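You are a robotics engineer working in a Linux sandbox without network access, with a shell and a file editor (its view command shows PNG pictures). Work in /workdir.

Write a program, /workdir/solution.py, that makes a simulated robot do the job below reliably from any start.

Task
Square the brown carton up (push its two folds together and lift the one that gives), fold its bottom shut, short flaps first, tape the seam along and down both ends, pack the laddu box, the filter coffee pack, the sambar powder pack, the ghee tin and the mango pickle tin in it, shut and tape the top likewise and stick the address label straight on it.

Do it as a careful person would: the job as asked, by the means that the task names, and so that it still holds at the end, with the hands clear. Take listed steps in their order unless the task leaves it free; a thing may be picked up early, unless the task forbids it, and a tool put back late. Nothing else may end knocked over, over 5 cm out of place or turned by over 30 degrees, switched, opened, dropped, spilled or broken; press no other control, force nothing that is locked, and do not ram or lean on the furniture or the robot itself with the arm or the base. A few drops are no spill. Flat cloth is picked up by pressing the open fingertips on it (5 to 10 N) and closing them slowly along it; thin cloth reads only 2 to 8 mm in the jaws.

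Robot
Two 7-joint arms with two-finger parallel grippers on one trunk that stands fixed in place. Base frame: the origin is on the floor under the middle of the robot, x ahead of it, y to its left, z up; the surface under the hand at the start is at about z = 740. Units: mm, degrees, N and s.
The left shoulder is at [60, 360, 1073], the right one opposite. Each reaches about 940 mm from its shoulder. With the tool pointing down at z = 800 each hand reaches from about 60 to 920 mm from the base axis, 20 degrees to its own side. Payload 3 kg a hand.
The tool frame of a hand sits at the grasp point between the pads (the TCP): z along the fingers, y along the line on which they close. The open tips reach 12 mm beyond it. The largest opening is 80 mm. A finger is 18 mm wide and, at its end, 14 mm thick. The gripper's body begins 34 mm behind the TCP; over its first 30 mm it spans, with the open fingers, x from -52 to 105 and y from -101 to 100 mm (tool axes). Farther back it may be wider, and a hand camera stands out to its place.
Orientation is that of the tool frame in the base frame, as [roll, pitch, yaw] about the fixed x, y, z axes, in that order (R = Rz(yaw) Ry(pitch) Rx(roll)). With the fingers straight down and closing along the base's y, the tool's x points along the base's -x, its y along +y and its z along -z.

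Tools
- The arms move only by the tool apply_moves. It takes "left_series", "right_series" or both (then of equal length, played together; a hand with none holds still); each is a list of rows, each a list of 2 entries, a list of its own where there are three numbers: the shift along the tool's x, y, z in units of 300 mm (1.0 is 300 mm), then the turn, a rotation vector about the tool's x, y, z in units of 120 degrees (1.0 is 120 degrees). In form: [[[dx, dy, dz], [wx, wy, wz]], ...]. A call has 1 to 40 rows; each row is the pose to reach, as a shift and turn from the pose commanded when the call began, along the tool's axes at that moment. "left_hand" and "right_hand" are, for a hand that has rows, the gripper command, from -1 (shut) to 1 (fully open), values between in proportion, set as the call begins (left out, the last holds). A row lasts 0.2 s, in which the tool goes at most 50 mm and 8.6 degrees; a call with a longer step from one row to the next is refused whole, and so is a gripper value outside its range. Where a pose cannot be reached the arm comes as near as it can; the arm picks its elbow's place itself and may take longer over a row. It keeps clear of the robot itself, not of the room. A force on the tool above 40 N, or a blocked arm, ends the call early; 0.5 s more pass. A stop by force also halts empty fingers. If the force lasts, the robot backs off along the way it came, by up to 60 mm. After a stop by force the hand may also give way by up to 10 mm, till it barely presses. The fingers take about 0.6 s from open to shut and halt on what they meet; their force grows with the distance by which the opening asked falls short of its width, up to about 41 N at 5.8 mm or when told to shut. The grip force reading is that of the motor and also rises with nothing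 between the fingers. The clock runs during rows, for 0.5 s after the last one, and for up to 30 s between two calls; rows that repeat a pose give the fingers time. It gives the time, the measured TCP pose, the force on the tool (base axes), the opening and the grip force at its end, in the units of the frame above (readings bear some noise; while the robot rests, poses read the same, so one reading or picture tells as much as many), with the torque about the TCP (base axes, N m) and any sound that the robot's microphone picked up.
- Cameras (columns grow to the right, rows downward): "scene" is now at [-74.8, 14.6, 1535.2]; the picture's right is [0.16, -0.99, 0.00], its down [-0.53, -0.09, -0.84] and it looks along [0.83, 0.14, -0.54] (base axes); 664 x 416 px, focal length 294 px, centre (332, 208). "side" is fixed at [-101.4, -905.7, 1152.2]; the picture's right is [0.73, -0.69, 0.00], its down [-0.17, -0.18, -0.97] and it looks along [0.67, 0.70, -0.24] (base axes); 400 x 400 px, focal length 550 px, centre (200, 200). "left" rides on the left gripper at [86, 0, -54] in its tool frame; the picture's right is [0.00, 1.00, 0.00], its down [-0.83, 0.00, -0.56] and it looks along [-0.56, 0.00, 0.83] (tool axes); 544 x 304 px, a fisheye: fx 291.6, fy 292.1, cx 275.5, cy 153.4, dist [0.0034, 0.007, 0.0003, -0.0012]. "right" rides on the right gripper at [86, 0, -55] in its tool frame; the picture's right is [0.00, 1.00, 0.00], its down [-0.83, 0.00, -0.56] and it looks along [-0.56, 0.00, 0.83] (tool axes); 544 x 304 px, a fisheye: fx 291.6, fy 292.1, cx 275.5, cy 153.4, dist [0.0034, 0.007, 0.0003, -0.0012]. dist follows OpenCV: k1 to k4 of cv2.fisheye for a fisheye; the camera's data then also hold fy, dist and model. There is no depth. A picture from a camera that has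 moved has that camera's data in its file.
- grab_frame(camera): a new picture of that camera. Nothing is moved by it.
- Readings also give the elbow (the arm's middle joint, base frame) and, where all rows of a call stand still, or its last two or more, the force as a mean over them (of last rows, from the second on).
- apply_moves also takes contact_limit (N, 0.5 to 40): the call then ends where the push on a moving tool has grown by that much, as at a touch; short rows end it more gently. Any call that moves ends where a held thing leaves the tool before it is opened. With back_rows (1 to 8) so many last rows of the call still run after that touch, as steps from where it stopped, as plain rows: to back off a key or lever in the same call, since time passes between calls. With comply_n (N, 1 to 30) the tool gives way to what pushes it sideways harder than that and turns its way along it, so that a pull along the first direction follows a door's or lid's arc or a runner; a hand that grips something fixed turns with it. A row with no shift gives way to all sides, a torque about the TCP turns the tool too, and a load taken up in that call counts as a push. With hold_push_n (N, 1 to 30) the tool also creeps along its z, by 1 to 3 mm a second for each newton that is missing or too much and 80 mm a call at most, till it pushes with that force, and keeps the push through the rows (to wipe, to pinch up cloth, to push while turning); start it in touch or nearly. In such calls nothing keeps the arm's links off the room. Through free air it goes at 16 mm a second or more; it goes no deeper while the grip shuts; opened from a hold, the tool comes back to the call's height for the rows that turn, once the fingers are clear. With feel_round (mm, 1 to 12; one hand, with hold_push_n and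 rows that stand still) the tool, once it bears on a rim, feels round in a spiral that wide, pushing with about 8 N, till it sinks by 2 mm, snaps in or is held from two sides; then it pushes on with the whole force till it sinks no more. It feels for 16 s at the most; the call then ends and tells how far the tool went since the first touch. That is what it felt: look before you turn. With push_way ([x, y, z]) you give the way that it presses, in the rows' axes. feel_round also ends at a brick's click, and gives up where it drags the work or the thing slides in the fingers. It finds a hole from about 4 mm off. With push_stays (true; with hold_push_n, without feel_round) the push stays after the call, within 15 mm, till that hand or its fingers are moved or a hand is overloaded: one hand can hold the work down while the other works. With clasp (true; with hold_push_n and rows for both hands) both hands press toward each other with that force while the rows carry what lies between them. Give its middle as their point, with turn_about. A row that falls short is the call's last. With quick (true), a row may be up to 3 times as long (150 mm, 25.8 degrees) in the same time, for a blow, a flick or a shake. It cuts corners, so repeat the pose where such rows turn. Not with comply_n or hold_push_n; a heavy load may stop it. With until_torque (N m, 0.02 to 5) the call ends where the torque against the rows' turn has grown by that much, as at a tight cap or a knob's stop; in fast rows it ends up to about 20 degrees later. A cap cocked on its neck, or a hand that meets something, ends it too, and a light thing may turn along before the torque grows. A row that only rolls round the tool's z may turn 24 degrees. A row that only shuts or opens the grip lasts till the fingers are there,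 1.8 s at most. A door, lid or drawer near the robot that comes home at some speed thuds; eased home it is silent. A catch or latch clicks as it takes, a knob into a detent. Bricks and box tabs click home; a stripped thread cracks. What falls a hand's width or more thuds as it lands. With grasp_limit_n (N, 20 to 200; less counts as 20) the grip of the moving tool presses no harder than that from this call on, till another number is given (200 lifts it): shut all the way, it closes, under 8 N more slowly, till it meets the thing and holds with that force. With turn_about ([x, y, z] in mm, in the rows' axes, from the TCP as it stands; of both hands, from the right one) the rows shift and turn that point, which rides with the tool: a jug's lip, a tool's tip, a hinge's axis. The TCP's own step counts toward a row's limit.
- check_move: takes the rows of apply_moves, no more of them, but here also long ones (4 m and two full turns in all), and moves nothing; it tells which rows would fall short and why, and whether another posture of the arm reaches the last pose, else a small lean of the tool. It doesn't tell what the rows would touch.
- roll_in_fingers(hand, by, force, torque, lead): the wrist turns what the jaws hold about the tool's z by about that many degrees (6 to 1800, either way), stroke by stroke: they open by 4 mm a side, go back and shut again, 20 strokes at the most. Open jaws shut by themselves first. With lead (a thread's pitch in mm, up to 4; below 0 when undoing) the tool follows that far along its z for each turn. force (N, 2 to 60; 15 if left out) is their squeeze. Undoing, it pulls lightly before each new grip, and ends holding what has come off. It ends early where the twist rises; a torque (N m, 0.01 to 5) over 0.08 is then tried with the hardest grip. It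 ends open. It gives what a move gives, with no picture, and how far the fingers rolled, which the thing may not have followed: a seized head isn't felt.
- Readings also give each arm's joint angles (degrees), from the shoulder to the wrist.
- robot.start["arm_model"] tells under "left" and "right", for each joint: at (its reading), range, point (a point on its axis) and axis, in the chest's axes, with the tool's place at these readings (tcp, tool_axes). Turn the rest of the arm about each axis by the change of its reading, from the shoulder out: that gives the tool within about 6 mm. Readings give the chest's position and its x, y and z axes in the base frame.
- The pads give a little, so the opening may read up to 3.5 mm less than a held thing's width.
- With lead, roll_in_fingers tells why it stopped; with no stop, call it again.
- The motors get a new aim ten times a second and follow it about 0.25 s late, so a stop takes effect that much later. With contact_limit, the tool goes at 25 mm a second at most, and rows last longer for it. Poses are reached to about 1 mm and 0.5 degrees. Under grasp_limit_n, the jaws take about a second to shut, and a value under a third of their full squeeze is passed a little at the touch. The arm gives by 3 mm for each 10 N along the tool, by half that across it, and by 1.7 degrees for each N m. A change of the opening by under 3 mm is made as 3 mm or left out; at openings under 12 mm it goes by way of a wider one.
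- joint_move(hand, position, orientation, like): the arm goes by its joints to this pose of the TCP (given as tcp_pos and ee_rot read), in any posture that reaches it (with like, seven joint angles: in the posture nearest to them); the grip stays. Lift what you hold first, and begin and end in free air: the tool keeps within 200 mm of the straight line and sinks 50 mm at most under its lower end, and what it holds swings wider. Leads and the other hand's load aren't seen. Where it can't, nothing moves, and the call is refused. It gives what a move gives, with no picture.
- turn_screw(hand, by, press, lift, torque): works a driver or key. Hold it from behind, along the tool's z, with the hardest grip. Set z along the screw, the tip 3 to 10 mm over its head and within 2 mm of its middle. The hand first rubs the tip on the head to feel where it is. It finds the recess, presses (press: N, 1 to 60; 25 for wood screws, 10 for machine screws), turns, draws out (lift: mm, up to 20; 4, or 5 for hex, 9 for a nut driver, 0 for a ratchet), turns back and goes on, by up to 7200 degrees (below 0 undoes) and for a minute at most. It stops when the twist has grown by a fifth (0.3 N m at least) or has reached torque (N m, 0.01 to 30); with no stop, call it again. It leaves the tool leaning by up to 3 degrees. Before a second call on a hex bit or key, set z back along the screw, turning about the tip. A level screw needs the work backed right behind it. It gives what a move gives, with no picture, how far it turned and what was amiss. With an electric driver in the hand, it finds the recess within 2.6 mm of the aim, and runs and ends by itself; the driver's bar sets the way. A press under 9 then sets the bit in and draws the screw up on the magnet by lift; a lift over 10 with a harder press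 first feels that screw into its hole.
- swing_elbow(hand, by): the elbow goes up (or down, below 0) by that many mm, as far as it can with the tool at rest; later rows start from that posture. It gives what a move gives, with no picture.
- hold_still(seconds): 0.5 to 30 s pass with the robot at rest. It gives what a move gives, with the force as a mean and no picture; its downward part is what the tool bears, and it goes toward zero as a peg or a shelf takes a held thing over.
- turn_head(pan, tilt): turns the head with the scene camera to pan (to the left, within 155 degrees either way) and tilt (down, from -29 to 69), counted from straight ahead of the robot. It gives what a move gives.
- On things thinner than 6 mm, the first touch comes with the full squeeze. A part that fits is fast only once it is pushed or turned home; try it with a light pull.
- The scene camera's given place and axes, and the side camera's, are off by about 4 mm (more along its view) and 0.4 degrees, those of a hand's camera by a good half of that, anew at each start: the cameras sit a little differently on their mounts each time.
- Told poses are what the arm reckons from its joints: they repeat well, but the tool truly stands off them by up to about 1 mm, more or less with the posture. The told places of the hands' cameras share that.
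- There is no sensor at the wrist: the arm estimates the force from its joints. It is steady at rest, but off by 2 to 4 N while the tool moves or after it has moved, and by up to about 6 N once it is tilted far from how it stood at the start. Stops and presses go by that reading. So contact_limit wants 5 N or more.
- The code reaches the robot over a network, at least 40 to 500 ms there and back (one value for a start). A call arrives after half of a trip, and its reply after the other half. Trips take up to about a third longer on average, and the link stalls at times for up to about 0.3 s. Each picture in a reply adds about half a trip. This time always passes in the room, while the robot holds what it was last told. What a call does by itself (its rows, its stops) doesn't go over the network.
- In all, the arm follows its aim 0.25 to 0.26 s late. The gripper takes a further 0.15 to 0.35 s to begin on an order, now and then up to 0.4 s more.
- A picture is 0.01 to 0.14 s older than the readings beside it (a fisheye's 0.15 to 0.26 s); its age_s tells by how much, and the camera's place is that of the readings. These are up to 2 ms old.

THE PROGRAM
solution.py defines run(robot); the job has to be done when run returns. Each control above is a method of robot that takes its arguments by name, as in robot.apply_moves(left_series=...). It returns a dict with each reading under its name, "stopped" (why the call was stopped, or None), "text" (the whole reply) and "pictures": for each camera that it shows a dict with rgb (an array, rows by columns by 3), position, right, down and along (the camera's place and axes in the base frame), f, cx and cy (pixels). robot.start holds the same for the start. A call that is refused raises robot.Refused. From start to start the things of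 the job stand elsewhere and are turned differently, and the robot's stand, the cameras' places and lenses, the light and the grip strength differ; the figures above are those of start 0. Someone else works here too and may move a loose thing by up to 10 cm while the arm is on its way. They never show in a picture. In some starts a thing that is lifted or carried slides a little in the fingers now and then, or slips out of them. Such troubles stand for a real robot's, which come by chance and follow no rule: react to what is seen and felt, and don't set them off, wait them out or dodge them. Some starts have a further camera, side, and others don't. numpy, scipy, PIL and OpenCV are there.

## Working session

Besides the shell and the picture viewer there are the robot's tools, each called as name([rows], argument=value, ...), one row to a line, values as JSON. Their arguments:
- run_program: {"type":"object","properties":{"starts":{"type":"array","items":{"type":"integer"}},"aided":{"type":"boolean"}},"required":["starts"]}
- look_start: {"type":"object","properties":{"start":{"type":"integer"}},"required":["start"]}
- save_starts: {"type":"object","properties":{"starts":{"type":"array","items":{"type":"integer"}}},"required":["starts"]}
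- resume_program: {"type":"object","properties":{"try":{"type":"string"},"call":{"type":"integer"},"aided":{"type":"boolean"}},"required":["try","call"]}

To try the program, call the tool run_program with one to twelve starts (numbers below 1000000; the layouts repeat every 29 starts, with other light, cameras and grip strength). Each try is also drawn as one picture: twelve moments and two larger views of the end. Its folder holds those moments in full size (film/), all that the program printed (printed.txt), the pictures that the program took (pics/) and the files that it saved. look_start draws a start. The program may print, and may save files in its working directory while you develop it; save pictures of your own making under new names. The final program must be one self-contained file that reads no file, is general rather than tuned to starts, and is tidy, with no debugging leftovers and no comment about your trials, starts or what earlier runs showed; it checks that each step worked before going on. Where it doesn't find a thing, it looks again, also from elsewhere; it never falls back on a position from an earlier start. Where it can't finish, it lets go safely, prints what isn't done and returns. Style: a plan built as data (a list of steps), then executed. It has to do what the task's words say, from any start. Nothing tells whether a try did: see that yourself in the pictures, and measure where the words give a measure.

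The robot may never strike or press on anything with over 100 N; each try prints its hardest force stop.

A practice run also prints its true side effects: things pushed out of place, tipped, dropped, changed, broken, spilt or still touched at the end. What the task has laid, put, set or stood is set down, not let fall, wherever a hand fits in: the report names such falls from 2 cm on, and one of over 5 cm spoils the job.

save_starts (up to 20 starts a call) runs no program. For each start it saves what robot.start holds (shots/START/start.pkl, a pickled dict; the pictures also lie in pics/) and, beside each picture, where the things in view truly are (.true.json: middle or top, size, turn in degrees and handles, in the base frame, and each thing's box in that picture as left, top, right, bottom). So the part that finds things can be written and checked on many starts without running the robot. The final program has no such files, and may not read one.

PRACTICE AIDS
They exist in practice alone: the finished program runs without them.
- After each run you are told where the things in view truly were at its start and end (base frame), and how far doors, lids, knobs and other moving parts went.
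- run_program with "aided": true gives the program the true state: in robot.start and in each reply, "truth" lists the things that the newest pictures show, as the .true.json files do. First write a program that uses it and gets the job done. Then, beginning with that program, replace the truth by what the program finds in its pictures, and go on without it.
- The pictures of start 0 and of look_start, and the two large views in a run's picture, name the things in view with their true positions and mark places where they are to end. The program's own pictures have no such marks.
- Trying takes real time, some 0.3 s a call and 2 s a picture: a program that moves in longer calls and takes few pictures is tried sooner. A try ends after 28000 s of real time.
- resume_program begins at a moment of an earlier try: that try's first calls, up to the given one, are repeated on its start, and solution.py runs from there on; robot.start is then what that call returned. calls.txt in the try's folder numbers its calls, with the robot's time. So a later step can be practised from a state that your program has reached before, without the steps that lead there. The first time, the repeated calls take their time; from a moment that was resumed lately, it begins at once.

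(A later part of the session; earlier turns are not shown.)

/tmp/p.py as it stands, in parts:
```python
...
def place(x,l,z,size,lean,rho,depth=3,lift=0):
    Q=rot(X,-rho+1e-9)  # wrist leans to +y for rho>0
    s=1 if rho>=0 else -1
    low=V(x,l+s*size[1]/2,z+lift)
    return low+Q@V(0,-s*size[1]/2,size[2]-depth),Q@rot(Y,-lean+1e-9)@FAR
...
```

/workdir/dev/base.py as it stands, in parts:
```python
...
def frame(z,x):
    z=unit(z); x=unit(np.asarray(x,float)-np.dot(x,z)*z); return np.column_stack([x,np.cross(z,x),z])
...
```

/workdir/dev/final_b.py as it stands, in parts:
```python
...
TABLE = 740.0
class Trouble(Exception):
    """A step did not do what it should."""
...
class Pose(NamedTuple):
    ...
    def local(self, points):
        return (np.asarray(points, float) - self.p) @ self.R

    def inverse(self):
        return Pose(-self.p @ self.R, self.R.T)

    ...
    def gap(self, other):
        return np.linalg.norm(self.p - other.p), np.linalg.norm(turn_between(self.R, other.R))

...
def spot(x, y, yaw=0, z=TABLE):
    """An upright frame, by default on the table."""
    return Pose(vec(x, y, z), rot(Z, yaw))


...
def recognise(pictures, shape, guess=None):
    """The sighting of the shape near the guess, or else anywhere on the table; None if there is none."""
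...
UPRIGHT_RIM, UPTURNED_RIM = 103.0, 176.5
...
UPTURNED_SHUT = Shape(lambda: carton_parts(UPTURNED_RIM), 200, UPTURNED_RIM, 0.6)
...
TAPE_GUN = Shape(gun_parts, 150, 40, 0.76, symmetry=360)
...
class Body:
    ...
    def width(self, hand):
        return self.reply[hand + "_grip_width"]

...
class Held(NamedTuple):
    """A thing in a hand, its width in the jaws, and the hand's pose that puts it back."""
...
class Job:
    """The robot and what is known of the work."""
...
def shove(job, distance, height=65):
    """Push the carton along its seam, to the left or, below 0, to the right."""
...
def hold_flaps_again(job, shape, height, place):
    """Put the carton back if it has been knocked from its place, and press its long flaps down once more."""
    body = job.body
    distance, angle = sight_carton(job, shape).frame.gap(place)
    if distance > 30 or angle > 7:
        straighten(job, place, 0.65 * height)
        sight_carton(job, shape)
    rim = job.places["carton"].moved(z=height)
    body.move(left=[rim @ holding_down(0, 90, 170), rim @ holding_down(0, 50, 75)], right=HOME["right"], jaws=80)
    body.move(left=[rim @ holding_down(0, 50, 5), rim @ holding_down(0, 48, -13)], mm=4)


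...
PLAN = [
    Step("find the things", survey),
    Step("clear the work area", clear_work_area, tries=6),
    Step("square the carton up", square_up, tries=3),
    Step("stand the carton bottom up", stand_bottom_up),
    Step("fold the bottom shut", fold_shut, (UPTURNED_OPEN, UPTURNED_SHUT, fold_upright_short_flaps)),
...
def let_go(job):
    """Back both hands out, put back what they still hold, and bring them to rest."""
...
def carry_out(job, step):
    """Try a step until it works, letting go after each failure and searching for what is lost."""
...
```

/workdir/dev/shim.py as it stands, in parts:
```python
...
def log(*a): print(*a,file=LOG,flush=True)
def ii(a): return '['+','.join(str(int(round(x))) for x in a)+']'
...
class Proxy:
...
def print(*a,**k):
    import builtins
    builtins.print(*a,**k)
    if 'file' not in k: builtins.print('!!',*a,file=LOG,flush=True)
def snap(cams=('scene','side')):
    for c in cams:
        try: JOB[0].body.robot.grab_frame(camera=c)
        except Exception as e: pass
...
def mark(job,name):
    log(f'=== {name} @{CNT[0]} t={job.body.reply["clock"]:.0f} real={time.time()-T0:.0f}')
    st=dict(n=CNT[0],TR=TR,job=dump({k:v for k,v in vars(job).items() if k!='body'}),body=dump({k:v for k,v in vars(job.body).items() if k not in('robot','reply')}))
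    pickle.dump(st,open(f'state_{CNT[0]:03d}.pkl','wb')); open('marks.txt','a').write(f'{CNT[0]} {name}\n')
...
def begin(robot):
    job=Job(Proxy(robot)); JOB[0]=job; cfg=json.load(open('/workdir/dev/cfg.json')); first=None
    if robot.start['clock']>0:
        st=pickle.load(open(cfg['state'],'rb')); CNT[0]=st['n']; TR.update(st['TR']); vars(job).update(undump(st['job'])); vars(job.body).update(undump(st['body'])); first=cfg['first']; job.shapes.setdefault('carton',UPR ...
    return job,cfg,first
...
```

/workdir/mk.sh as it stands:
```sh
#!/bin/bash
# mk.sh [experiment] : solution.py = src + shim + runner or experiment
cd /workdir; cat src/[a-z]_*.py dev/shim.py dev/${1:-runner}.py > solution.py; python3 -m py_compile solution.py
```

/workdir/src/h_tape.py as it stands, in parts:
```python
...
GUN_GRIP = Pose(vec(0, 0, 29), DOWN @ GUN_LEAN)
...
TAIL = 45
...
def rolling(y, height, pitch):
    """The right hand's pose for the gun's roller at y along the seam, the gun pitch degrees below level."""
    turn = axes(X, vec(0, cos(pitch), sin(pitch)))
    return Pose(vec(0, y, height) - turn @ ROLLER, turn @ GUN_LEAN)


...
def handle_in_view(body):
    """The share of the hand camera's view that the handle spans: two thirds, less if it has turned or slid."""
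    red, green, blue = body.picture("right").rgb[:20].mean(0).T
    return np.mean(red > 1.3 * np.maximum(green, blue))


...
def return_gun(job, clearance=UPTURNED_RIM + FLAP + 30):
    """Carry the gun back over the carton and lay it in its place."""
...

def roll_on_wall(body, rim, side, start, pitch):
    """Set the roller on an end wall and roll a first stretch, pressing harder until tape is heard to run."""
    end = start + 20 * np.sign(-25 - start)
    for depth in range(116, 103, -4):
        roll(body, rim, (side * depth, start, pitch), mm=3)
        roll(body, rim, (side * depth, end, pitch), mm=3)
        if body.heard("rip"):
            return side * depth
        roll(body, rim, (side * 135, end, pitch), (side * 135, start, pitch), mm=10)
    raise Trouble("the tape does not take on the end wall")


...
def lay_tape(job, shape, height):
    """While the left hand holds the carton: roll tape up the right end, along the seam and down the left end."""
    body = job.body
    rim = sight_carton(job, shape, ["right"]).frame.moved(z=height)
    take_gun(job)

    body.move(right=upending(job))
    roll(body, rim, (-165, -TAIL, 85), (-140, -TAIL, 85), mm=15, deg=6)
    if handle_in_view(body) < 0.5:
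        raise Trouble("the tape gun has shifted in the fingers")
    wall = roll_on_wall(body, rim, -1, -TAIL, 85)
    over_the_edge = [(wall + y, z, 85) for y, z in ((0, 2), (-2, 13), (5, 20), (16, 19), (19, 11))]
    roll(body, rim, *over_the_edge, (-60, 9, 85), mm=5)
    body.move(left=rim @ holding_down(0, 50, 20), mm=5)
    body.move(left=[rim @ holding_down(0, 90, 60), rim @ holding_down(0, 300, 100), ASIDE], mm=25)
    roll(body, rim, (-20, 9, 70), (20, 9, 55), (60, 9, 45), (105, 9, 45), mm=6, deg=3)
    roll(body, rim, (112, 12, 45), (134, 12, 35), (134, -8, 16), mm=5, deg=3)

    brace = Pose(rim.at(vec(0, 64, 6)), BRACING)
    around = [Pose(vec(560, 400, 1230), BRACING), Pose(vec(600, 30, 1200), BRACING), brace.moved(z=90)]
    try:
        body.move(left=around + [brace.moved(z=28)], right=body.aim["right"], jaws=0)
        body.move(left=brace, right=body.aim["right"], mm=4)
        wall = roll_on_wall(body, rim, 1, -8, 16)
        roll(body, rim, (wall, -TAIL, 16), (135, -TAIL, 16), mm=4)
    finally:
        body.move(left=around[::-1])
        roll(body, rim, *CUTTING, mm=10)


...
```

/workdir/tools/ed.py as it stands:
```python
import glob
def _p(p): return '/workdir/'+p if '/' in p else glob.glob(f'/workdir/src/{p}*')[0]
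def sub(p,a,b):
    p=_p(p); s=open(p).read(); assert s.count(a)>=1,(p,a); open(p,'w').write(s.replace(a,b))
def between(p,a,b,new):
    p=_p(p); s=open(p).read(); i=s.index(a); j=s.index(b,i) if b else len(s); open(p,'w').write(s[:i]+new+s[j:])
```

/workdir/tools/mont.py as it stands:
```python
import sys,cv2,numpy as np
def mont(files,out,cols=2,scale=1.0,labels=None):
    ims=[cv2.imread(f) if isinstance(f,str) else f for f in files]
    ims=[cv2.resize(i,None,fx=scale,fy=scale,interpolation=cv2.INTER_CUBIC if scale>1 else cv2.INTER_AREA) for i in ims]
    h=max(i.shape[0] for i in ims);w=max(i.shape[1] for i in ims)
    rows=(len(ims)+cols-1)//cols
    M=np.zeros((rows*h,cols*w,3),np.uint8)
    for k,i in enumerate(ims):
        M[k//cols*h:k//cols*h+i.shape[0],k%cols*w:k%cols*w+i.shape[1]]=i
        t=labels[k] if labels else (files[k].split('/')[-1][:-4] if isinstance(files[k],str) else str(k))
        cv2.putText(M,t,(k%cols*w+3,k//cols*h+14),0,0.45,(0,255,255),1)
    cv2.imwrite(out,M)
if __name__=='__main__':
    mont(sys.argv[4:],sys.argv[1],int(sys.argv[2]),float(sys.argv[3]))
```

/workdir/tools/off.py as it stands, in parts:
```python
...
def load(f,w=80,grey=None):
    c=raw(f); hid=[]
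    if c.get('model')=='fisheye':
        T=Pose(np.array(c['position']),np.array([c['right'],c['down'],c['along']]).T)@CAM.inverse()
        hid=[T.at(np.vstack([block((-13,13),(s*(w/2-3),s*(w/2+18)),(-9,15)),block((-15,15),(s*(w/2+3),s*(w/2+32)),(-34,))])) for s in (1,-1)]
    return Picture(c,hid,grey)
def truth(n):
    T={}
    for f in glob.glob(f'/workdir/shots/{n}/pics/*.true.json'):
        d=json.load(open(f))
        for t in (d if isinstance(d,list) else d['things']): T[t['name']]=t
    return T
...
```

```bash
cd /workdir && ls shots | tr '\n' ' '; cat tools/off.py; python3 - <<'P'
import json,glob
for f in glob.glob('/workdir/shots/11/pics/*scene.true.json')+glob.glob('/workdir/shots/11/*scene.true.json'):
    for t in json.load(open(f)): print({k:v for k,v in t.items() if k in('name','centre','yaw','handles')})
P
```

```text
0 1 10 11 12 13 14 15 16 17 18 19 2 20 21 22 23 24 25 26 27 28 3 4 5 6 7 8 9 import sys,glob,json,pickle,time,os
sys.path.insert(0,'/workdir/tools')
from mont import mont
for f in sorted(glob.glob('/workdir/src/[a-y]_*.py')): exec(compile(open(f).read(),f,'exec'))
np.set_printoptions(precision=1,suppress=True,linewidth=200)
def ii(a): return '['+','.join(str(int(round(x))) for x in a)+']'
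def raw(f):
    c=json.load(open(f+'.json')); c['rgb']=cv2.imread(f+'.png')[:,:,::-1]; return c
CAM=Pose(vec(86,0,-54.5),np.column_stack([Y,vec(-.826,0,-.5635),vec(-.5635,0,.826)]))
def load(f,w=80,grey=None):
    c=raw(f); hid=[]
    if c.get('model')=='fisheye':
        T=Pose(np.array(c['position']),np.array([c['right'],c['down'],c['along']]).T)@CAM.inverse()
        hid=[T.at(np.vstack([block((-13,13),(s*(w/2-3),s*(w/2+18)),(-9,15)),block((-15,15),(s*(w/2+3),s*(w/2+32)),(-34,))])) for s in (1,-1)]
    return Picture(c,hid,grey)
def truth(n):
    T={}
    for f in glob.glob(f'/workdir/shots/{n}/pics/*.true.json'):
        d=json.load(open(f))
        for t in (d if isinstance(d,list) else d['things']): T[t['name']]=t
    return T
def draw(pic,shape,s,step=1.0,margin=30):
    v=Overhead(pic,s.frame.at(vec(0,0,shape.height)),shape.reach+margin,step)
    im=cv2.cvtColor(v.hsv,cv2.COLOR_HSV2BGR); im=np.clip(im*80,0,255).astype(np.uint8); im[~v.seen]//=3
    parts=shape.parts(*(s.joints or shape.joints))
    for col in {c for c,_ in parts}:
        m=v.outline([s.frame.at(p) for c,p in parts if c==col]); cv2.drawContours(im,cv2.findContours(m,cv2.RETR_LIST,1)[0],-1,(255,255,0),1)
    return im
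def run_dir(n=None):
    if n is None: return sorted(glob.glob('/workdir/runs/*'))[-1]
    a,_,b=str(n).partition(':'); return sorted(glob.glob(f'/workdir/runs/{int(a):03d}_start'+(b or '*')))[-1]
def rpic(R,n):
    f=glob.glob(f'{R}/p{n:03d}_*.json')[0][:-5]; c=json.load(open(f+'.json'))
    return load(f,c['w'],np.array(c['grey'],np.float32) if c['grey'] else None)
def rtruth(R,n): return {t['name']:t for t in json.load(open(f'{R}/truth_{n:03d}.json'))}Traceback (most recent call last):
  File "<stdin>", line 3, in <module>
AttributeError: 'str' object has no attribute 'items'
```

```bash
cd /workdir && python3 - <<'P'
exec(open('tools/off.py').read())
for n,t in truth(11).items(): print(n,t.get('centre'),t.get('yaw'))
for k in ('110','112'):
    p=load(f'runs/139_start2041/pics/{k}_right')
    f=recognise([p],TAPE_GUN); print(k, f and (f.frame.p,f.frame.yaw,f.match))
P
```

```text
brown carton [711.0, -82.0, 742.0] -100.0
laddu box [632.0, 244.0, 757.0] -22.0
brown carton inside None -100.0
filter coffee pack [650.0, 126.0, 758.0] 24.0
sambar powder pack [850.0, 185.0, 755.0] -13.0
ghee tin [764.0, 86.0, 760.0] -91.0
mango pickle tin [842.0, 85.0, 760.0] -111.0
address label [929.0, -324.0, 815.0] -76.0
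brown carton back bottom flap [598.0, -215.0, 751.0] None
brown carton right bottom flap [596.0, -250.0, 744.0] None
brown carton back wall [686.0, -230.0, 751.0] None
brown carton right wall [680.0, -265.0, 744.0] None
brown carton front bottom flap [624.0, -67.0, 742.0] None
brown carton back top flap [773.0, -245.0, 751.0] None
brown carton right top flap [763.0, -279.0, 744.0] None
brown carton left bottom flap [634.0, -33.0, 748.0] None
110 (array([ 732.9, -533.6,  740. ]), np.float64(-0.3579281469029639), np.float32(0.8720304))
112 (array([ 734. , -529.9,  740. ]), np.float64(0.047192804232651035), np.float32(0.87258863))
```

```bash
cd /workdir && cat > dev/exp2041.py <<'P'
def run(robot):
    global handle_in_view, sight_carton, take_gun, upending
    job=Job(Proxy(robot)); JOB[0]=job; body=job.body
    home=spot(734,-530,0)
    rim=body.aim['right']@rolling(-140,-TAIL,85).inverse(); rim=spot(*rim.p[:2],rim.yaw)
    log('carton',ii(rim.p),rim.yaw)
    job.places.update({'carton':rim,'address label':spot(929,-324,14),'tape gun':home}); job.shapes.update({'tape gun':TAPE_GUN})
    job.holding['right']=Held('tape gun',body.width('right'),home@GUN_GRIP)
    keep=dict(handle_in_view=handle_in_view,sight_carton=sight_carton,take_gun=take_gun,upending=upending)
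    class F: frame=rim
    def restore(*a):
        globals().update(keep); v=handle_in_view(body); log('   handle',v); return 1 if CFG.get('bypass') else v
    sight_carton=lambda *a:F; take_gun=lambda j:None; upending=lambda j:[body.aim['right']]; handle_in_view=restore
    try: lay_tape(job,UPTURNED_SHUT,UPTURNED_RIM); log('laid'); job.taped.add(UPTURNED_RIM); return_gun(job,UPTURNED_RIM+45)
    except Trouble as t: log('!!',t); snap(); let_go(job)
    if CFG.get('more'): log('RESULT',carry_out(job,PLAN[5]._replace(tries=3)))
    snap()
P
echo '{"bypass":1}' > dev/cfg.json; ./mk.sh exp2041
```

```text
(no output)
```

resume_program(try="139_start2041", call=94, aided=true)

```text
start 2041: the program ran to its end; ended at 290 s after 35 calls; force stops 2, the hardest at 44 N; side effects: none; picture: runs/140_start2041/film.png
truly, at the start (base frame, mm): brown carton middle [711.0, -82.0, 742.0], turned -100.0 degrees; laddu box middle [632.0, 244.0, 757.0], turned -22.0 degrees; brown carton inside top [667.0, -75.0, 818.0], turned -100.0 degrees; filter coffee pack middle [650.0, 126.0, 758.0], turned 24.0 degrees; sambar powder pack middle [850.0, 185.0, 755.0], turned -13.0 degrees; ghee tin middle [764.0, 86.0, 760.0], turned -91.0 degrees; mango pickle tin middle [842.0, 85.0, 760.0], turned -111.0 degrees; address label middle [929.0, -324.0, 815.0], turned -76.0 degrees; brown carton back bottom flap middle [598.0, -215.0, 751.0], turned to 0.0 degrees (shut 90.0, open 0.0); brown carton right bottom flap middle [596.0, -250.0, 744.0], turned to -0.0 degrees (shut 90.0, open 0.0); brown carton back wall middle [686.0, -230.0, 751.0], turned to 178.0 degrees (shut 90.0, open 0.0); brown carton right wall middle [680.0, -265.0, 744.0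], turned to 2.0 degrees (shut 90.0, open 0.0); brown carton front bottom flap middle [624.0, -67.0, 742.0], turned to 0.0 degrees (shut 90.0, open 0.0); brown carton left bottom flap middle [634.0, -33.0, 748.0], turned to 0.0 degrees (shut 90.0, open 0.0); brown carton back top flap middle [773.0, -245.0, 751.0], turned to 0.0 degrees (shut 90.0, open 0.0); brown carton right top flap middle [763.0, -279.0, 744.0], turned to -0.0 degrees (shut 90.0, open 0.0)
truly, at the end (base frame, mm): brown carton middle [570.0, 62.0, 866.0], turned -88.0 degrees; laddu box middle [631.0, 262.0, 757.0], turned -9.0 degrees; brown carton inside top [647.0, 64.0, 911.0], turned -88.0 degrees; filter coffee pack middle [651.0, 201.0, 758.0], turned 1.0 degrees; sambar powder pack middle [850.0, 185.0, 755.0], turned -13.0 degrees; ghee tin middle [764.0, 86.0, 760.0], turned -91.0 degrees; mango pickle tin middle [842.0, 85.0, 760.0], turned -111.0 degrees; address label middle [929.0, -324.0, 815.0], turned -76.0 degrees; brown carton left bottom flap middle [645.0, 137.0, 913.0], turned to 89.7 degrees (shut 90.0, open 0.0); brown carton front bottom flap middle [608.0, 63.0, 917.0], turned to 90.0 degrees (shut 90.0, open 0.0); brown carton back bottom flap middle [686.0, 64.0, 917.0], turned to 89.8 degrees (shut 90.0, open 0.0); brown carton right bottom flap middle [649.0, -10.0, 913.0], turned to 89.7 degrees (shut 90.0, open 0.0); brown carton left wall middle [644.0, 175.0, 866.0], turned to 89.5 degrees (shut 90.0, open 0.0); brown carton back wall middle [724.0, 65.0, 866.0], turned to 90.5 degrees (shut 90.0, open 0.0); brown carton right wall middle [650.0, -49.0, 866.0], turned to 89.5 degrees (shut 90.0, open 0.0); brown carton left top flap middle [644.0, 174.0,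 782.0], turned to 1.5 degrees (shut 90.0, open 0.0)
truly, parts that move: brown carton back bottom flap turns from 90 (shut) to 0 (open) degrees: 0 at the start, 0 to 90.3 on the way, 89.8 at the end; brown carton right bottom flap turns from 90 (shut) to 0 (open) degrees: -0 at the start, -0.1 to 138 on the way, 89.7 at the end; brown carton back wall turns from 90 (shut) to 0 (open) degrees: 178 at the start, 45 to 178 on the way, 90.5 at the end; brown carton right wall turns from 90 (shut) to 0 (open) degrees: 2 at the start, 2 to 135 on the way, 89.5 at the end; brown carton front bottom flap turns from 90 (shut) to 0 (open) degrees: 0 at the start, 0 to 90.3 on the way, 90 at the end; brown carton left bottom flap turns from 90 (shut) to 0 (open) degrees: 0 at the start, 0 to 138.7 on the way, 89.7 at the end; brown carton back top flap turns from 90 (shut) to 0 (open) degrees: 0 at the start, 0 to 2.8 on the way, 2.8 at the end; brown carton right top flap turns from 90 (shut) to 0 (open) degrees: -0 at the start, -0 to -0 on the way, 0 at the end
```

```bash
cd /workdir && cut -c1-250 runs/140_start2041/log.txt
```

```text
carton [658,-182,740] -4.802591847912192
#1 (lF[2,2,17]) R[645,-339,1047] F[-1,0,-5] w22.4 | C[582,-178,866]-4  
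#2 (lF[2,2,17]) R[645,-339,1047] F[-1,0,-4] w22.4 | C[582,-178,866]-4  red[672,-361,1007]-55t93 
   handle 0.18566176470588236
#4 (lF[2,2,17]) R[646,-317,1047] F[-1,-4,-4] w22.1 | C[582,-178,866]-4  red[668,-343,1006]-107t88 
#5 (lF[2,3,17]) R[646,-316,1067] F[-1,-2,-7] w22.1 | C[582,-178,866]-4  red[669,-343,1027]-103t89 
#6 (lF[2,1,18]) R[644,-334,1047] F[-1,0,-4] w21.8 | C[582,-178,866]-4  red[667,-358,1006]-109t89 
#7 (lF[2,2,17]) R[647,-314,1047] F[0,-5,-6] w22.4 | C[582,-178,866]-4  red[669,-340,1007]-103t89 
#8 (lF[2,2,17]) R[648,-313,1067] F[-1,-4,-6] w22.4 | C[582,-178,866]-4  red[669,-340,1026]-106t88 
#9 (lF[1,1,17]) R[645,-334,1047] F[-1,1,-5] w21.8 | C[582,-178,866]-4  red[666,-359,1004]-116t88 
#10 (lF[1,2,17]) R[648,-310,1047] e[0,-2,0]/2 F[0,-4,-4] w22.7 | C[582,-178,866]-4  red[669,-338,1006]-108t88 
#11 (lF[2,2,18]) R[648,-309,1067] F[0,-3,-5] w22.7 | C[582,-178,866]-4  red[669,-337,1025]-111t87  heard: rip
#12 (lF[1,2,18]) R[652,-262,1102] e[0,-3,1]/2 F[-1,-6,-3] w28.3 | C[582,-178,866]-4  red[672,-299,1066]-101t87  heard: rrip
#13 L[660,-131,944] e[-3,-1,-11]/0 | C[595,-27,866]11  fil[650,130,758]20 red[669,-284,1050]-143t84  heard: rsnap
#14 L[600,478,1140] e[0,-2,-10]/0 | C[595,-27,866]11  
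#15 R[670,-35,1073] F[-2,1,-5] w21.8 | C[594,-25,866]10  red[686,-86,1047]-104t86 
#16 R[674,21,1071] F[-1,0,-5] w21.8 | C[577,28,868]5  fil[647,171,758]5 red[690,-31,1046]-103t86 
#17 R[685,107,1013] e[2,-1,25]/4 w21.8 q[15,54,49,86,-124,92,-133] | C[570,62,866]2  lad[631,262,757]-9 fil[651,201,758]1 red[700,50,1010]-102t86 stopped in row 28 (right hand): the force on the tool passed its limit at 44 N (the readin
!! the arm stopped: stopped in row 28 (right hand): the force on the tool passed its limit at 44 N (the readings are from after the stop); the commanded pose is now the measured one
#20 R[685,107,1012] w21.8 g26 | C[570,62,866]2  
#21 L[600,478,1140] w80.1 | C[570,62,866]2  
#22 L[600,478,1140] | C[570,62,866]2  
#23 R[685,108,1102] F[-1,1,-5] w21.8 | C[570,62,866]2  red[701,51,1100]-102t86 
#24 L[600,480,1149] | C[570,62,866]2  
#25 R[675,31,1198] F[0,0,-6] w21.8 | C[570,62,866]2  red[693,6,1147]-141t84 
#27 R[720,-545,831] e[0,-1,5]/1 w21.8 | C[570,62,866]2  red[761,-522,796]8t10 
#28 R[733,-532,796] e[-1,-2,7]/1 F[-3,-3,2] w21.8 | C[570,62,866]2  red[783,-516,769]0 
#29 R[734,-532,795] e[0,-2,29]/1 w21.8 q[-73,82,71,99,-94,52,28] | C[570,62,866]2  stopped in row 3 (right hand): the force on the tool changed by as much as was asked; the 
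#30 R[733,-532,795] w49.8 | C[570,62,866]2  
#31 R[724,-528,1024] e[2,2,0]/1 | C[570,62,866]2  
#32 Jr [-6,-4,8,111,0,73,2] 
#33 Jl [14,5,10,101,-1,74,24] 
```

```bash
cd /workdir && grep -h "heard: rrip" runs/1[23]*/log.txt | grep -E "R\[6[0-9]+,-2[0-9]+,1[01]" | cut -c1-110 | head -20; sed -n 78,100p runs/139_start2030/calls.txt | tr '\n' ';'; cat runs/139_start2030/printed.txt; python3 - <<'P'
exec(open('tools/off.py').read())
for n,t in truth(2030%29).items():
    if 'carton' not in n: print(n,t.get('centre'),t.get('yaw'))
P
```

```text
#110 (lF[1,3,18]) R[650,-272,1105] e[0,0,4]/0 F[4,1,12] w22.0 | C[580,-188,866]-4  red[648,-292,1076]-99t90  h
#196 (lF[2,3,17]) R[653,-256,1105] e[0,0,4]/0 F[0,-2,5] w22.0 | C[585,-171,866]-4 lw=88 red[651,-275,1076]-96t
#96 (lF[0,4,19]) R[644,-266,1104] e[1,0,3]/0 F[1,-5,6] w22.1 | C[579,-185,866]-5  red[643,-286,1076]-95t90  he
#96 (lF[0,5,19]) R[657,-261,1105] e[0,0,4]/0 F[-1,1,5] w21.9 | C[581,-180,866]-2  red[656,-281,1076]-93t90  he
#104 (lF[2,4,17]) R[645,-257,1103] F[1,-5,4] w22.0 | C[577,-173,866]-3 lw=88 red[645,-276,1076]-94t90  heard: 
#303 (lF[7,2,15]) R[667,-210,1030] e[0,0,3]/0 F[0,-4,3] w22.0 | C[752,-137,792]-4 lw=88 red[666,-229,1002]-92t
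#350 (lF[7,0,16]) R[668,-213,1030] e[1,0,3]/0 w22.0 | C[750,-138,792]-3 lw=88 red[668,-233,1002]-93t90  heard:
#186 (lF[-2,1,14]) R[651,-246,1105] e[-1,0,4]/0 F[2,-5,6] w22.0 | C[583,-166,866]-4 lw=88 red[650,-266,1076]-9
#487 (lF[-1,0,17]) R[667,-211,1032] e[0,0,4]/0 F[1,-3,7] w22.0 | C[751,-138,792]-4 lw=88 red[665,-230,1002]-94
#295 (lF[8,2,18]) R[674,-207,1031] e[1,0,4]/0 F[4,0,6] w22.0 | C[756,-138,792]-4  red[675,-227,1002]-93t90  he
#303 (lF[5,2,15]) R[671,-211,1031] e[0,0,4]/1 F[4,-2,7] w22.0 | C[754,-137,792]-1  red[670,-231,1002]-91t90  h
#327 (lF[6,1,16]) R[669,-210,1031] e[1,0,4]/1 F[-2,-2,6] w21.9 | C[752,-139,792]-3  red[667,-230,1002]-94t90  
#387 (lF[9,-1,14]) R[675,-215,1030] e[0,0,3]/0 F[-3,3,-2] w22.1 | C[756,-139,792]-4  red[674,-235,1002]-93t90 
#437 (lF[-2,2,18]) R[667,-212,1030] e[1,0,3]/0 w22.0 | C[749,-137,792]-3  red[666,-232,1002]-95t90  heard: rri
#472 (lF[0,4,16]) R[671,-214,1030] F[-4,4,-3] w22.1 | C[752,-137,792]-3  red[670,-234,1002]-92t90  heard: rrip
78 157.2 s apply_moves;79 160.7 s apply_moves;80 165.4 s apply_moves;81 167.4 s apply_moves;82 169.3 s apply_moves;83 170.7 s apply_moves;84 172.7 s apply_moves;85 174.1 s apply_moves;86 176.1 s apply_moves;87 178.5 s apply_moves;88 181.9 s apply_moves;89 184.8 s apply_moves;90 188.0 s apply_moves;91 190.0 s apply_moves;92 191.4 s apply_moves;93 194.0 s apply_moves;94 199.6 s apply_moves;95 200.9 s apply_moves;96 201.0 s grab_frame;97 202.0 s apply_moves;98 202.1 s grab_frame;99 204.6 s apply_moves;100 204.7 s grab_frame;The carton is packed, taped and labelled.
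laddu box [623.0, 234.0, 757.0] 3.0
filter coffee pack [640.0, 134.0, 758.0] -11.0
sambar powder pack [863.0, 215.0, 755.0] 23.0
ghee tin [741.0, 135.0, 760.0] -68.0
mango pickle tin [884.0, 97.0, 760.0] -103.0
address label [912.0, -229.0, 815.0] -107.0
```

```bash
cd /workdir && cat > dev/exp4.py <<'P'
def run(robot):
    global roll
    job,cfg,first=begin(robot); body=job.body
    _roll=roll; fails=[UPTURNED_RIM,UPRIGHT_RIM]
    def roll(body,rim,*steps,**k):
        _roll(body,rim,*steps,**k)
        if steps[-1]==(-60,9,85):
            log('   handle',handle_in_view(body))
            if fails and abs(rim.p[2]-TABLE-fails[0])<3:
                fails.pop(0)
                for s in cfg['way']: _roll(body,rim,tuple(s),mm=8)
                snap()
                raise Trouble('TEST edge')
    for step in PLAN[[s.name for s in PLAN].index(first) if first else 0:]:
        mark(job,step.name)
        if step.name==cfg.get('stop'): snap(); return
        try:
            if not carry_out(job,step): log('FAIL',step.name); snap(); return
        except Exception as e:
            log('FAIL',traceback.format_exc(limit=-4)); snap(); return
    mark(job,'end'); snap()
P
echo '{"way":[[-60,25,85],[-60,45,85],[-80,55,85],[-110,55,85],[-150,55,85],[-190,55,85]],"stop":"turn the carton upright"}' > dev/cfg.json; ./mk.sh exp4
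```

```text
(no output)
```

run_program(starts=[2030], aided=true)

```text
start 2030: the program ran to its end; ended at 414 s after 186 calls; force stops 0; side effects: none; picture: runs/141_start2030/film.png
truly, at the start (base frame, mm): brown carton middle [691.0, -83.0, 742.0], turned -103.0 degrees; laddu box middle [623.0, 234.0, 757.0], turned 3.0 degrees; brown carton inside top [648.0, -74.0, 818.0], turned -103.0 degrees; filter coffee pack middle [640.0, 134.0, 758.0], turned -11.0 degrees; sambar powder pack middle [863.0, 215.0, 755.0], turned 23.0 degrees; ghee tin middle [741.0, 135.0, 760.0], turned -68.0 degrees; mango pickle tin middle [884.0, 97.0, 760.0], turned -103.0 degrees; address label middle [912.0, -229.0, 815.0], turned -107.0 degrees; brown carton back bottom flap middle [572.0, -210.0, 751.0], turned to 0.0 degrees (shut 90.0, open 0.0); brown carton right bottom flap middle [568.0, -245.0, 744.0], turned to -0.0 degrees (shut 90.0, open 0.0); brown carton front bottom flap middle [605.0, -64.0, 742.0], turned to 0.0 degrees (shut 90.0, open 0.0); brown carton back wall middle [659.0, -230.0, 751.0], turned to 178.0 degrees (shut 90.0, open 0.0); brown carton left bottom flap middle [616.0, -31.0, 748.0], turned to 0.0 degrees (shut 90.0, open 0.0); brown carton left wall middle [699.0, -49.0, 748.0], turned to 2.0 degrees (shut 90.0, open 0.0); brown carton back top flap middle [745.0, -249.0, 751.0], turned to 0.0 degrees (shut 90.0, open 0.0); brown carton front top flap middle [778.0, -103.0, 742.0], turned to 0.0 degrees (shut 90.0, open 0.0)
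truly, at the end (base frame, mm): brown carton middle [582.0, -179.0, 866.0], turned -93.0 degrees; laddu box middle [623.0, 234.0, 757.0], turned 3.0 degrees; brown carton inside top [658.0, -183.0, 911.0], turned -93.0 degrees; filter coffee pack middle [640.0, 134.0, 758.0], turned -11.0 degrees; sambar powder pack middle [863.0, 215.0, 755.0], turned 23.0 degrees; ghee tin middle [741.0, 135.0, 760.0], turned -68.0 degrees; mango pickle tin middle [775.0, 229.0, 760.0], turned -95.0 degrees; address label middle [912.0, -229.0, 815.0], turned -107.0 degrees; brown carton right bottom flap middle [654.0, -257.0, 913.0], turned to 90.0 degrees (shut 90.0, open 0.0); brown carton front bottom flap middle [620.0, -181.0, 917.0], turned to 90.3 degrees (shut 90.0, open 0.0); brown carton right wall middle [652.0, -295.0, 866.0], turned to 89.6 degrees (shut 90.0, open 0.0); brown carton back bottom flap middle [697.0, -186.0, 917.0], turned to 90.3 degrees (shut 90.0, open 0.0); brown carton left bottom flap middle [663.0, -110.0, 913.0], turned to 90.0 degrees (shut 90.0, open 0.0); brown carton back wall middle [735.0, -188.0, 866.0], turned to 90.4 degrees (shut 90.0, open 0.0); brown carton left wall middle [665.0, -72.0, 866.0], turned to 89.6 degrees (shut 90.0, open 0.0); brown carton right top flap middle [652.0, -295.0, 782.0], turned to 0.0 degrees (shut 90.0, open 0.0)
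truly, parts that move: brown carton back bottom flap turns from 90 (shut) to 0 (open) degrees: 0 at the start, 0 to 90.3 on the way, 90.3 at the end; brown carton right bottom flap turns from 90 (shut) to 0 (open) degrees: -0 at the start, -0 to 137.2 on the way, 90 at the end; brown carton front bottom flap turns from 90 (shut) to 0 (open) degrees: 0 at the start, 0 to 90.3 on the way, 90.3 at the end; brown carton back wall turns from 90 (shut) to 0 (open) degrees: 178 at the start, 45 to 178 on the way, 90.4 at the end; brown carton left bottom flap turns from 90 (shut) to 0 (open) degrees: 0 at the start, 0 to 138.6 on the way, 90 at the end; brown carton left wall turns from 90 (shut) to 0 (open) degrees: 2 at the start, 2 to 135 on the way, 89.6 at the end; brown carton back top flap turns from 90 (shut) to 0 (open) degrees: 0 at the start, 0 to 2.7 on the way, 0.1 at the end; brown carton front top flap turns from 90 (shut) to 0 (open) degrees: 0 at the start, 0 to 4.1 on the way, 0.3 at the end
Trouble in 'tape the bottom': TEST edge
```

```bash
cd /workdir && sed -n '/=== tape the bottom/,$p' runs/141_start2030/log.txt | cut -c1-190 | sed -n 8,75p; ls runs/141_start2030/p*s*.png
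```

```text
#103 (lF[0,2,19]) R[758,-536,770] | C[581,-178,866]-4  red[784,-514,769]11 
#104 (lF[0,2,19]) R[757,-536,770] w22.1 g29 | C[581,-178,866]-4  
#106 (lF[1,2,19]) R[758,-536,794] F[0,0,-6] w22.1 | C[581,-178,866]-4  red[783,-514,793]12 
#107 (lF[0,2,20]) R[720,-470,947] F[0,1,-7] w22.1 | C[581,-178,866]-4  red[703,-478,919]140t75 
#108 (lF[1,1,19]) R[649,-336,1047] F[-1,1,-6] w22.1 | C[581,-178,866]-4  red[648,-356,1019]-93t90 
#110 (lF[1,1,20]) R[650,-315,1047] e[0,-2,0]/2 F[-2,-4,-7] w22.3 | C[581,-178,866]-4  red[650,-337,1020]-93t90  heard: rip
#111 (lF[1,1,20]) R[650,-314,1066] e[0,-2,-1]/2 F[-3,-3,-8] w22.5 | C[581,-178,866]-4  red[650,-336,1039]-94t90  heard: rip
#112 (lF[1,1,19]) R[655,-256,1105] e[0,1,4]/0 F[-2,0,4] w22.1 | C[581,-178,866]-4  red[654,-276,1076]-92t90  heard: rrip
   handle 0.6544117647058824
#114 (lF[1,1,19]) R[654,-256,1116] F[-1,1,-9] w22.1 | C[581,-178,866]-4  red[653,-277,1087]-94t90 
#115 (lF[1,1,19]) R[654,-256,1137] F[-3,2,-6] w22.1 | C[581,-178,866]-4  red[653,-276,1108]-95t90 
#116 (lF[1,1,20]) R[652,-276,1147] F[-2,2,-7] w22.1 | C[581,-178,866]-4  red[652,-296,1118]-94t90 
#117 (lF[1,1,20]) R[651,-306,1147] F[-2,2,-7] w22.1 | C[581,-178,866]-4  red[650,-326,1118]-94t90 
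#118 (lF[1,1,19]) R[648,-346,1147] F[-2,3,-7] w22.1 | C[581,-178,866]-4  red[647,-366,1118]-94t90  heard: snap
#119 (lF[1,1,19]) R[645,-386,1147] F[-1,2,-8] w22.1 | C[581,-178,866]-4  red[644,-406,1118]-94t90 
!! Trouble in 'tape the bottom': TEST edge
#122 (lF[1,1,19]) R[645,-386,1147] F[-1,2,-8] w22.1 g30 | C[581,-178,866]-4  
#123 L[665,-126,933] e[2,1,11]/0 F[1,1,20] w78.9 | C[581,-178,866]-4  
#124 L[663,-127,1051] (rF[-1,2,-8]) | C[581,-178,866]-3  
#125 R[646,-386,1237] F[-2,3,-9] w22.1 | C[581,-178,866]-3  red[645,-406,1208]-94t90 
#126 L[600,480,1150] (rF[-1,2,-8]) | C[581,-178,866]-3  
#127 R[644,-404,1197] F[0,2,-7] w22.1 | C[581,-178,866]-3  red[631,-420,1168]-132t90 
#129 R[748,-538,788] F[0,0,-5] w22.1 | C[581,-178,866]-3  red[775,-514,788]12 
#130 R[749,-538,769] e[1,0,3]/0 w22.1 | C[581,-178,866]-3  red[776,-515,769]12 
#131 R[749,-538,769] e[0,0,3]/0 w49.9 | C[581,-178,866]-3  
#132 R[738,-540,1025] | C[581,-178,866]-3  
#133 Jr [-3,-4,5,111,0,72,2] 
#134 Jl [16,4,8,101,-1,74,23] 
#135 L[622,-50,1106] R[622,-308,1106] | C[581,-178,866]-3  
   see UPTURNED_SHUT [658,-185] -3.5  m0.96 s1.00 err[ 0.7 -2.8] -0.5 
#138 L[662,-132,1010] w80.0 R[600,-340,1150] w80.0 | C[581,-178,866]-3  
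#139 L[664,-133,933] e[3,2,11]/0 F[-1,0,19] | C[582,-179,866]-3  
#140 (lF[0,1,19]) R[620,-244,1118] | C[583,-179,866]-3  
   see UPTURNED_SHUT [660,-180] -3.3  m0.98 s0.70 err[-0.3  2.6] -0.3 
#142 (lF[-1,1,19]) R[719,-535,972] | C[583,-179,866]-3  
   see TAPE_GUN [752,-536] 12.8  m0.88 s1.00  
#144 (lF[-1,2,20]) R[740,-538,804] w49.9 | C[583,-179,866]-3  
#145 (lF[0,1,19]) R[740,-539,774] | C[583,-179,866]-3  
#146 (lF[0,0,19]) R[760,-534,769] | C[583,-179,866]-3  red[786,-513,769]11 
#147 (lF[0,0,19]) R[760,-534,769] w22.1 g30 | C[583,-179,866]-3  
#149 (lF[0,1,19]) R[760,-534,793] F[0,1,-6] w22.1 | C[583,-179,866]-3  red[785,-511,793]12 
#150 (lF[0,0,19]) R[720,-470,946] F[-1,1,-7] w22.1 | C[583,-179,866]-3  red[703,-479,918]137t74 
#151 (lF[0,0,19]) R[650,-339,1046] F[-2,0,-8] w22.1 | C[583,-179,866]-3  red[648,-358,1018]-100t90 
#153 (lF[0,1,18]) R[652,-317,1046] e[0,-3,-1]/2 F[-1,-5,-6] w22.3 | C[583,-179,866]-3  red[650,-339,1019]-100t89  heard: rip
#154 (lF[0,1,19]) R[652,-316,1066] e[0,-2,-1]/2 F[-1,-4,-8] w22.3 | C[583,-179,866]-3  red[650,-338,1039]-101t89  heard: rip
#155 (lF[0,0,18]) R[655,-258,1104] e[0,0,4]/0 F[-1,-2,5] w22.1 | C[583,-179,866]-3  red[654,-279,1076]-100t89  heard: rrrip
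   handle 0.6544117647058824
#157 L[663,-127,956] | C[582,-179,866]-3  
#158 L[600,480,1149] | C[582,-179,866]-3  
#159 R[668,-34,1075] w22.1 | C[582,-179,866]-3  red[666,-67,1066]-94t90  heard: rrrrrrip
#160 R[672,23,1072] w22.1 | C[582,-178,867]-3  red[670,-11,1064]-94t90  heard: rrip
#161 R[676,110,987] F[-2,1,-8] w22.1 | C[582,-179,866]-3  red[674,76,995]-94t90 
#162 L[664,-117,950] w0.8 g0 R[677,110,987] F[-1,2,-7] w22.1 g30 | C[582,-179,866]-3  
#163 L[665,-117,932] e[1,0,9]/0 F[-1,1,14] R[676,110,988] F[-2,1,-7] w22.1 | C[583,-179,866]-3  
#164 (lF[-1,-1,14]) R[674,95,989] e[-1,3,1]/1 F[-1,9,-6] w22.1 | C[583,-179,866]-3  red[672,61,997]-94t90  heard: rip
#165 (lF[-2,-1,14]) R[674,95,969] e[-1,3,1]/1 F[0,8,-6] w22.1 | C[583,-179,866]-3  red[672,61,977]-94t90  heard: rip
#166 (lF[-2,-1,14]) R[677,111,951] F[-1,1,-8] w22.1 | C[583,-179,866]-3  red[675,77,959]-94t90  heard: rip
#167 L[560,400,1230] | C[582,-179,866]-3  
#168 R[672,31,1046] F[-1,2,-6] w22.1 | C[582,-179,866]-3  red[671,11,1018]-103t89  heard: snap
#169 R[672,13,1137] F[-2,1,-7] w22.1 | C[582,-179,866]-3  red[670,-6,1108]-104t89 
#171 R[720,-470,808] w22.1 | C[582,-179,866]-3  red[749,-452,804]2t6 
#172 R[753,-537,790] F[0,0,-5] w22.1 | C[582,-179,866]-3  red[778,-513,789]13 
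#173 R[753,-536,769] e[1,0,3]/0 w22.1 | C[582,-179,866]-3  red[778,-513,769]13 
#174 R[752,-536,770] e[0,0,4]/0 w49.9 | C[582,-179,866]-3  
#175 R[740,-540,1025] | C[582,-179,866]-3  
#176 Jr [-9,-4,11,111,1,72,2] 
#177 Jl [19,4,4,101,0,74,23] 
#178 L[622,-50,1106] R[622,-310,1106] | C[582,-179,866]-3  
runs/141_start2030/p120_scene.png
runs/141_start2030/p121_side.png
runs/141_start2030/p185_scene.png
runs/141_start2030/p186_side.png
```

```bash
cd /workdir && R=runs/141_start2030; ls $R/p1[3-9]*.png | tr '\n' ' '; python3 tools/mont.py v/a.png 2 1 $R/p120_scene.png $R/p137_right.png $R/p180_right.png $R/p183_right.png
```

```text
runs/141_start2030/p136_left.png runs/141_start2030/p137_right.png runs/141_start2030/p141_right.png runs/141_start2030/p143_right.png runs/141_start2030/p148_right.png runs/141_start2030/p152_right.png runs/141_start2030/p156_right.png runs/141_start2030/p170_right.png runs/141_start2030/p179_left.png runs/141_start2030/p180_right.png runs/141_start2030/p182_left.png runs/141_start2030/p183_right.png runs/141_start2030/p185_scene.png runs/141_start2030/p186_side.png 
```

View /workdir/v/a.png

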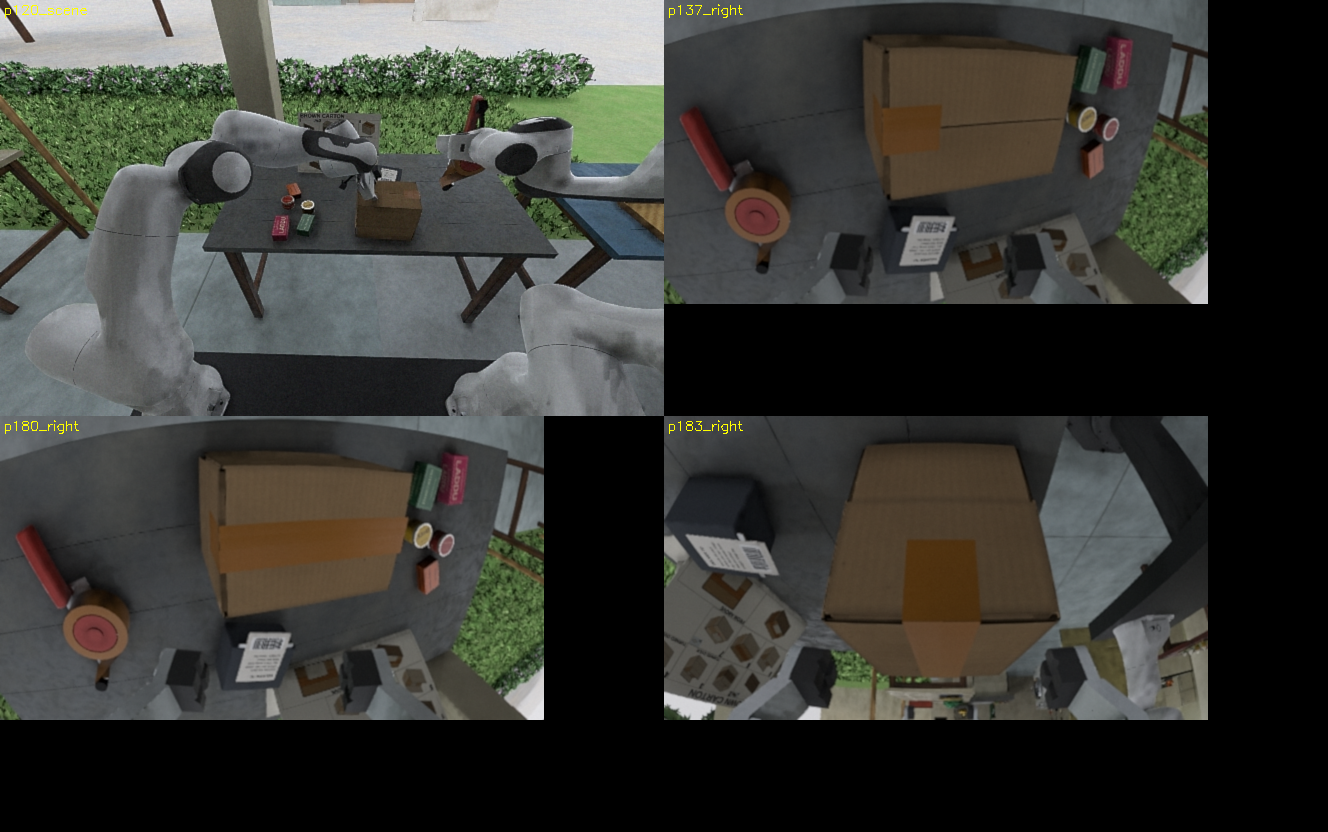

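```bash
cd /workdir && python3 - <<'P'
exec(open('tools/ed.py').read())
sub('h_tape','def roll_on_wall(','''def check_gun(body, rim, y):
    """With the roller at y: if the gun has shifted in the fingers, draw it back, which also cuts the tape."""
    if handle_in_view(body) < 0.5:
        roll(body, rim, (y, 50, 85), (-180, 55, 85), mm=8)
        raise Trouble("the tape gun has shifted in the fingers")


def roll_on_wall(''')
sub('h_tape','''    if handle_in_view(body) < 0.5:
        raise Trouble("the tape gun has shifted in the fingers")
    wall =''','''    check_gun(body, rim, -140)
    wall =''')
sub('h_tape','''(-60, 9, 85), mm=5)
''','''(-60, 9, 85), mm=5)
    check_gun(body, rim, -60)
''')
sub('g_flaps','''    distance, angle = sight_carton(job, shape).frame.gap(place)
''','''    aside = sight_carton(job, shape).frame.local(place.p)[1]
    if aside < -25:  # level hands would come down on the goods
        shove(job, aside, height - 40)
        sight_carton(job, shape)
    distance, angle = job.places["carton"].gap(place)
''')
P
cat > dev/exp5.py <<'P'
def run(robot):
    job=Job(Proxy(robot)); JOB[0]=job; body=job.body
    job.places.update({'carton':spot(658,-182,-4),'address label':spot(929,-324,14),'tape gun':spot(734,-530,0)}); job.shapes.update({'tape gun':TAPE_GUN})
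    log('RESULT',carry_out(job,PLAN[5]._replace(tries=3))); snap()
P
echo '{}' > dev/cfg.json; ./mk.sh exp5
```

```text
(no output)
```

resume_program(try="139_start2041", call=126, aided=true)

```text
start 2041: the program ran to its end; ended at 401 s after 62 calls; force stops 1, the hardest at 44 N; side effects: parcel gun on the floor; picture: runs/142_start2041/film.png
truly, at the start (base frame, mm): brown carton middle [711.0, -82.0, 742.0], turned -100.0 degrees; laddu box middle [632.0, 244.0, 757.0], turned -22.0 degrees; brown carton inside top [667.0, -75.0, 818.0], turned -100.0 degrees; filter coffee pack middle [650.0, 126.0, 758.0], turned 24.0 degrees; sambar powder pack middle [850.0, 185.0, 755.0], turned -13.0 degrees; ghee tin middle [764.0, 86.0, 760.0], turned -91.0 degrees; mango pickle tin middle [842.0, 85.0, 760.0], turned -111.0 degrees; address label middle [929.0, -324.0, 815.0], turned -76.0 degrees; brown carton back bottom flap middle [598.0, -215.0, 751.0], turned to 0.0 degrees (shut 90.0, open 0.0); brown carton right bottom flap middle [596.0, -250.0, 744.0], turned to -0.0 degrees (shut 90.0, open 0.0); brown carton back wall middle [686.0, -230.0, 751.0], turned to 178.0 degrees (shut 90.0, open 0.0); brown carton right wall middle [680.0, -265.0, 744.0], turned to 2.0 degrees (shut 90.0, open 0.0); brown carton front bottom flap middle [624.0, -67.0, 742.0], turned to 0.0 degrees (shut 90.0, open 0.0); brown carton left bottom flap middle [634.0, -33.0, 748.0], turned to 0.0 degrees (shut 90.0, open 0.0); brown carton back top flap middle [773.0, -245.0, 751.0], turned to 0.0 degrees (shut 90.0, open 0.0); brown carton right top flap middle [763.0, -279.0, 744.0], turned to -0.0 degrees (shut 90.0, open 0.0)
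truly, at the end (base frame, mm): brown carton middle [576.0, -183.0, 866.0], turned -89.0 degrees; laddu box middle [632.0, 261.0, 757.0], turned -8.0 degrees; brown carton inside top [653.0, -182.0, 911.0], turned -89.0 degrees; filter coffee pack middle [652.0, 202.0, 758.0], turned -1.0 degrees; sambar powder pack middle [850.0, 185.0, 755.0], turned -13.0 degrees; ghee tin middle [769.0, 94.0, 760.0], turned -96.0 degrees; mango pickle tin middle [842.0, 85.0, 760.0], turned -111.0 degrees; address label middle [929.0, -324.0, 815.0], turned -76.0 degrees; brown carton right bottom flap middle [654.0, -257.0, 913.0], turned to 89.7 degrees (shut 90.0, open 0.0); brown carton front bottom flap middle [614.0, -183.0, 917.0], turned to 90.0 degrees (shut 90.0, open 0.0); brown carton right wall middle [655.0, -295.0, 866.0], turned to 89.1 degrees (shut 90.0, open 0.0); brown carton back bottom flap middle [692.0, -184.0, 917.0], turned to 89.9 degrees (shut 90.0, open 0.0); brown carton left bottom flap middle [651.0, -109.0, 913.0], turned to 89.7 degrees (shut 90.0, open 0.0); brown carton back wall middle [730.0, -183.0, 866.0], turned to 90.9 degrees (shut 90.0, open 0.0); brown carton left wall middle [651.0, -71.0, 866.0], turned to 89.1 degrees (shut 90.0, open 0.0); brown carton right top flap middle [654.0, -295.0, 782.0], turned to 0.0 degrees (shut 90.0, open 0.0)
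truly, parts that move: brown carton back bottom flap turns from 90 (shut) to 0 (open) degrees: 0 at the start, 0 to 90.3 on the way, 89.9 at the end; brown carton right bottom flap turns from 90 (shut) to 0 (open) degrees: -0 at the start, -0 to 90 on the way, 89.7 at the end; brown carton back wall turns from 90 (shut) to 0 (open) degrees: 178 at the start, 90.3 to 178 on the way, 90.9 at the end; brown carton right wall turns from 90 (shut) to 0 (open) degrees: 2 at the start, 2 to 89.2 on the way, 89.1 at the end; brown carton front bottom flap turns from 90 (shut) to 0 (open) degrees: 0 at the start, 0 to 90.3 on the way, 90 at the end; brown carton left bottom flap turns from 90 (shut) to 0 (open) degrees: 0 at the start, 0 to 90 on the way, 89.7 at the end; brown carton back top flap turns from 90 (shut) to 0 (open) degrees: 0 at the start, 0 to 0 on the way, 0 at the end; brown carton right top flap turns from 90 (shut) to 0 (open) degrees: -0 at the start, -0 to -0 on the way, 0 at the end
Trouble in 'tape the bottom': the tape gun is not to be seen at its place
Trouble in 'tape the bottom': cannot find the tape gun
Trouble in 'tape the bottom': the tape gun is not to be seen at its place
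```

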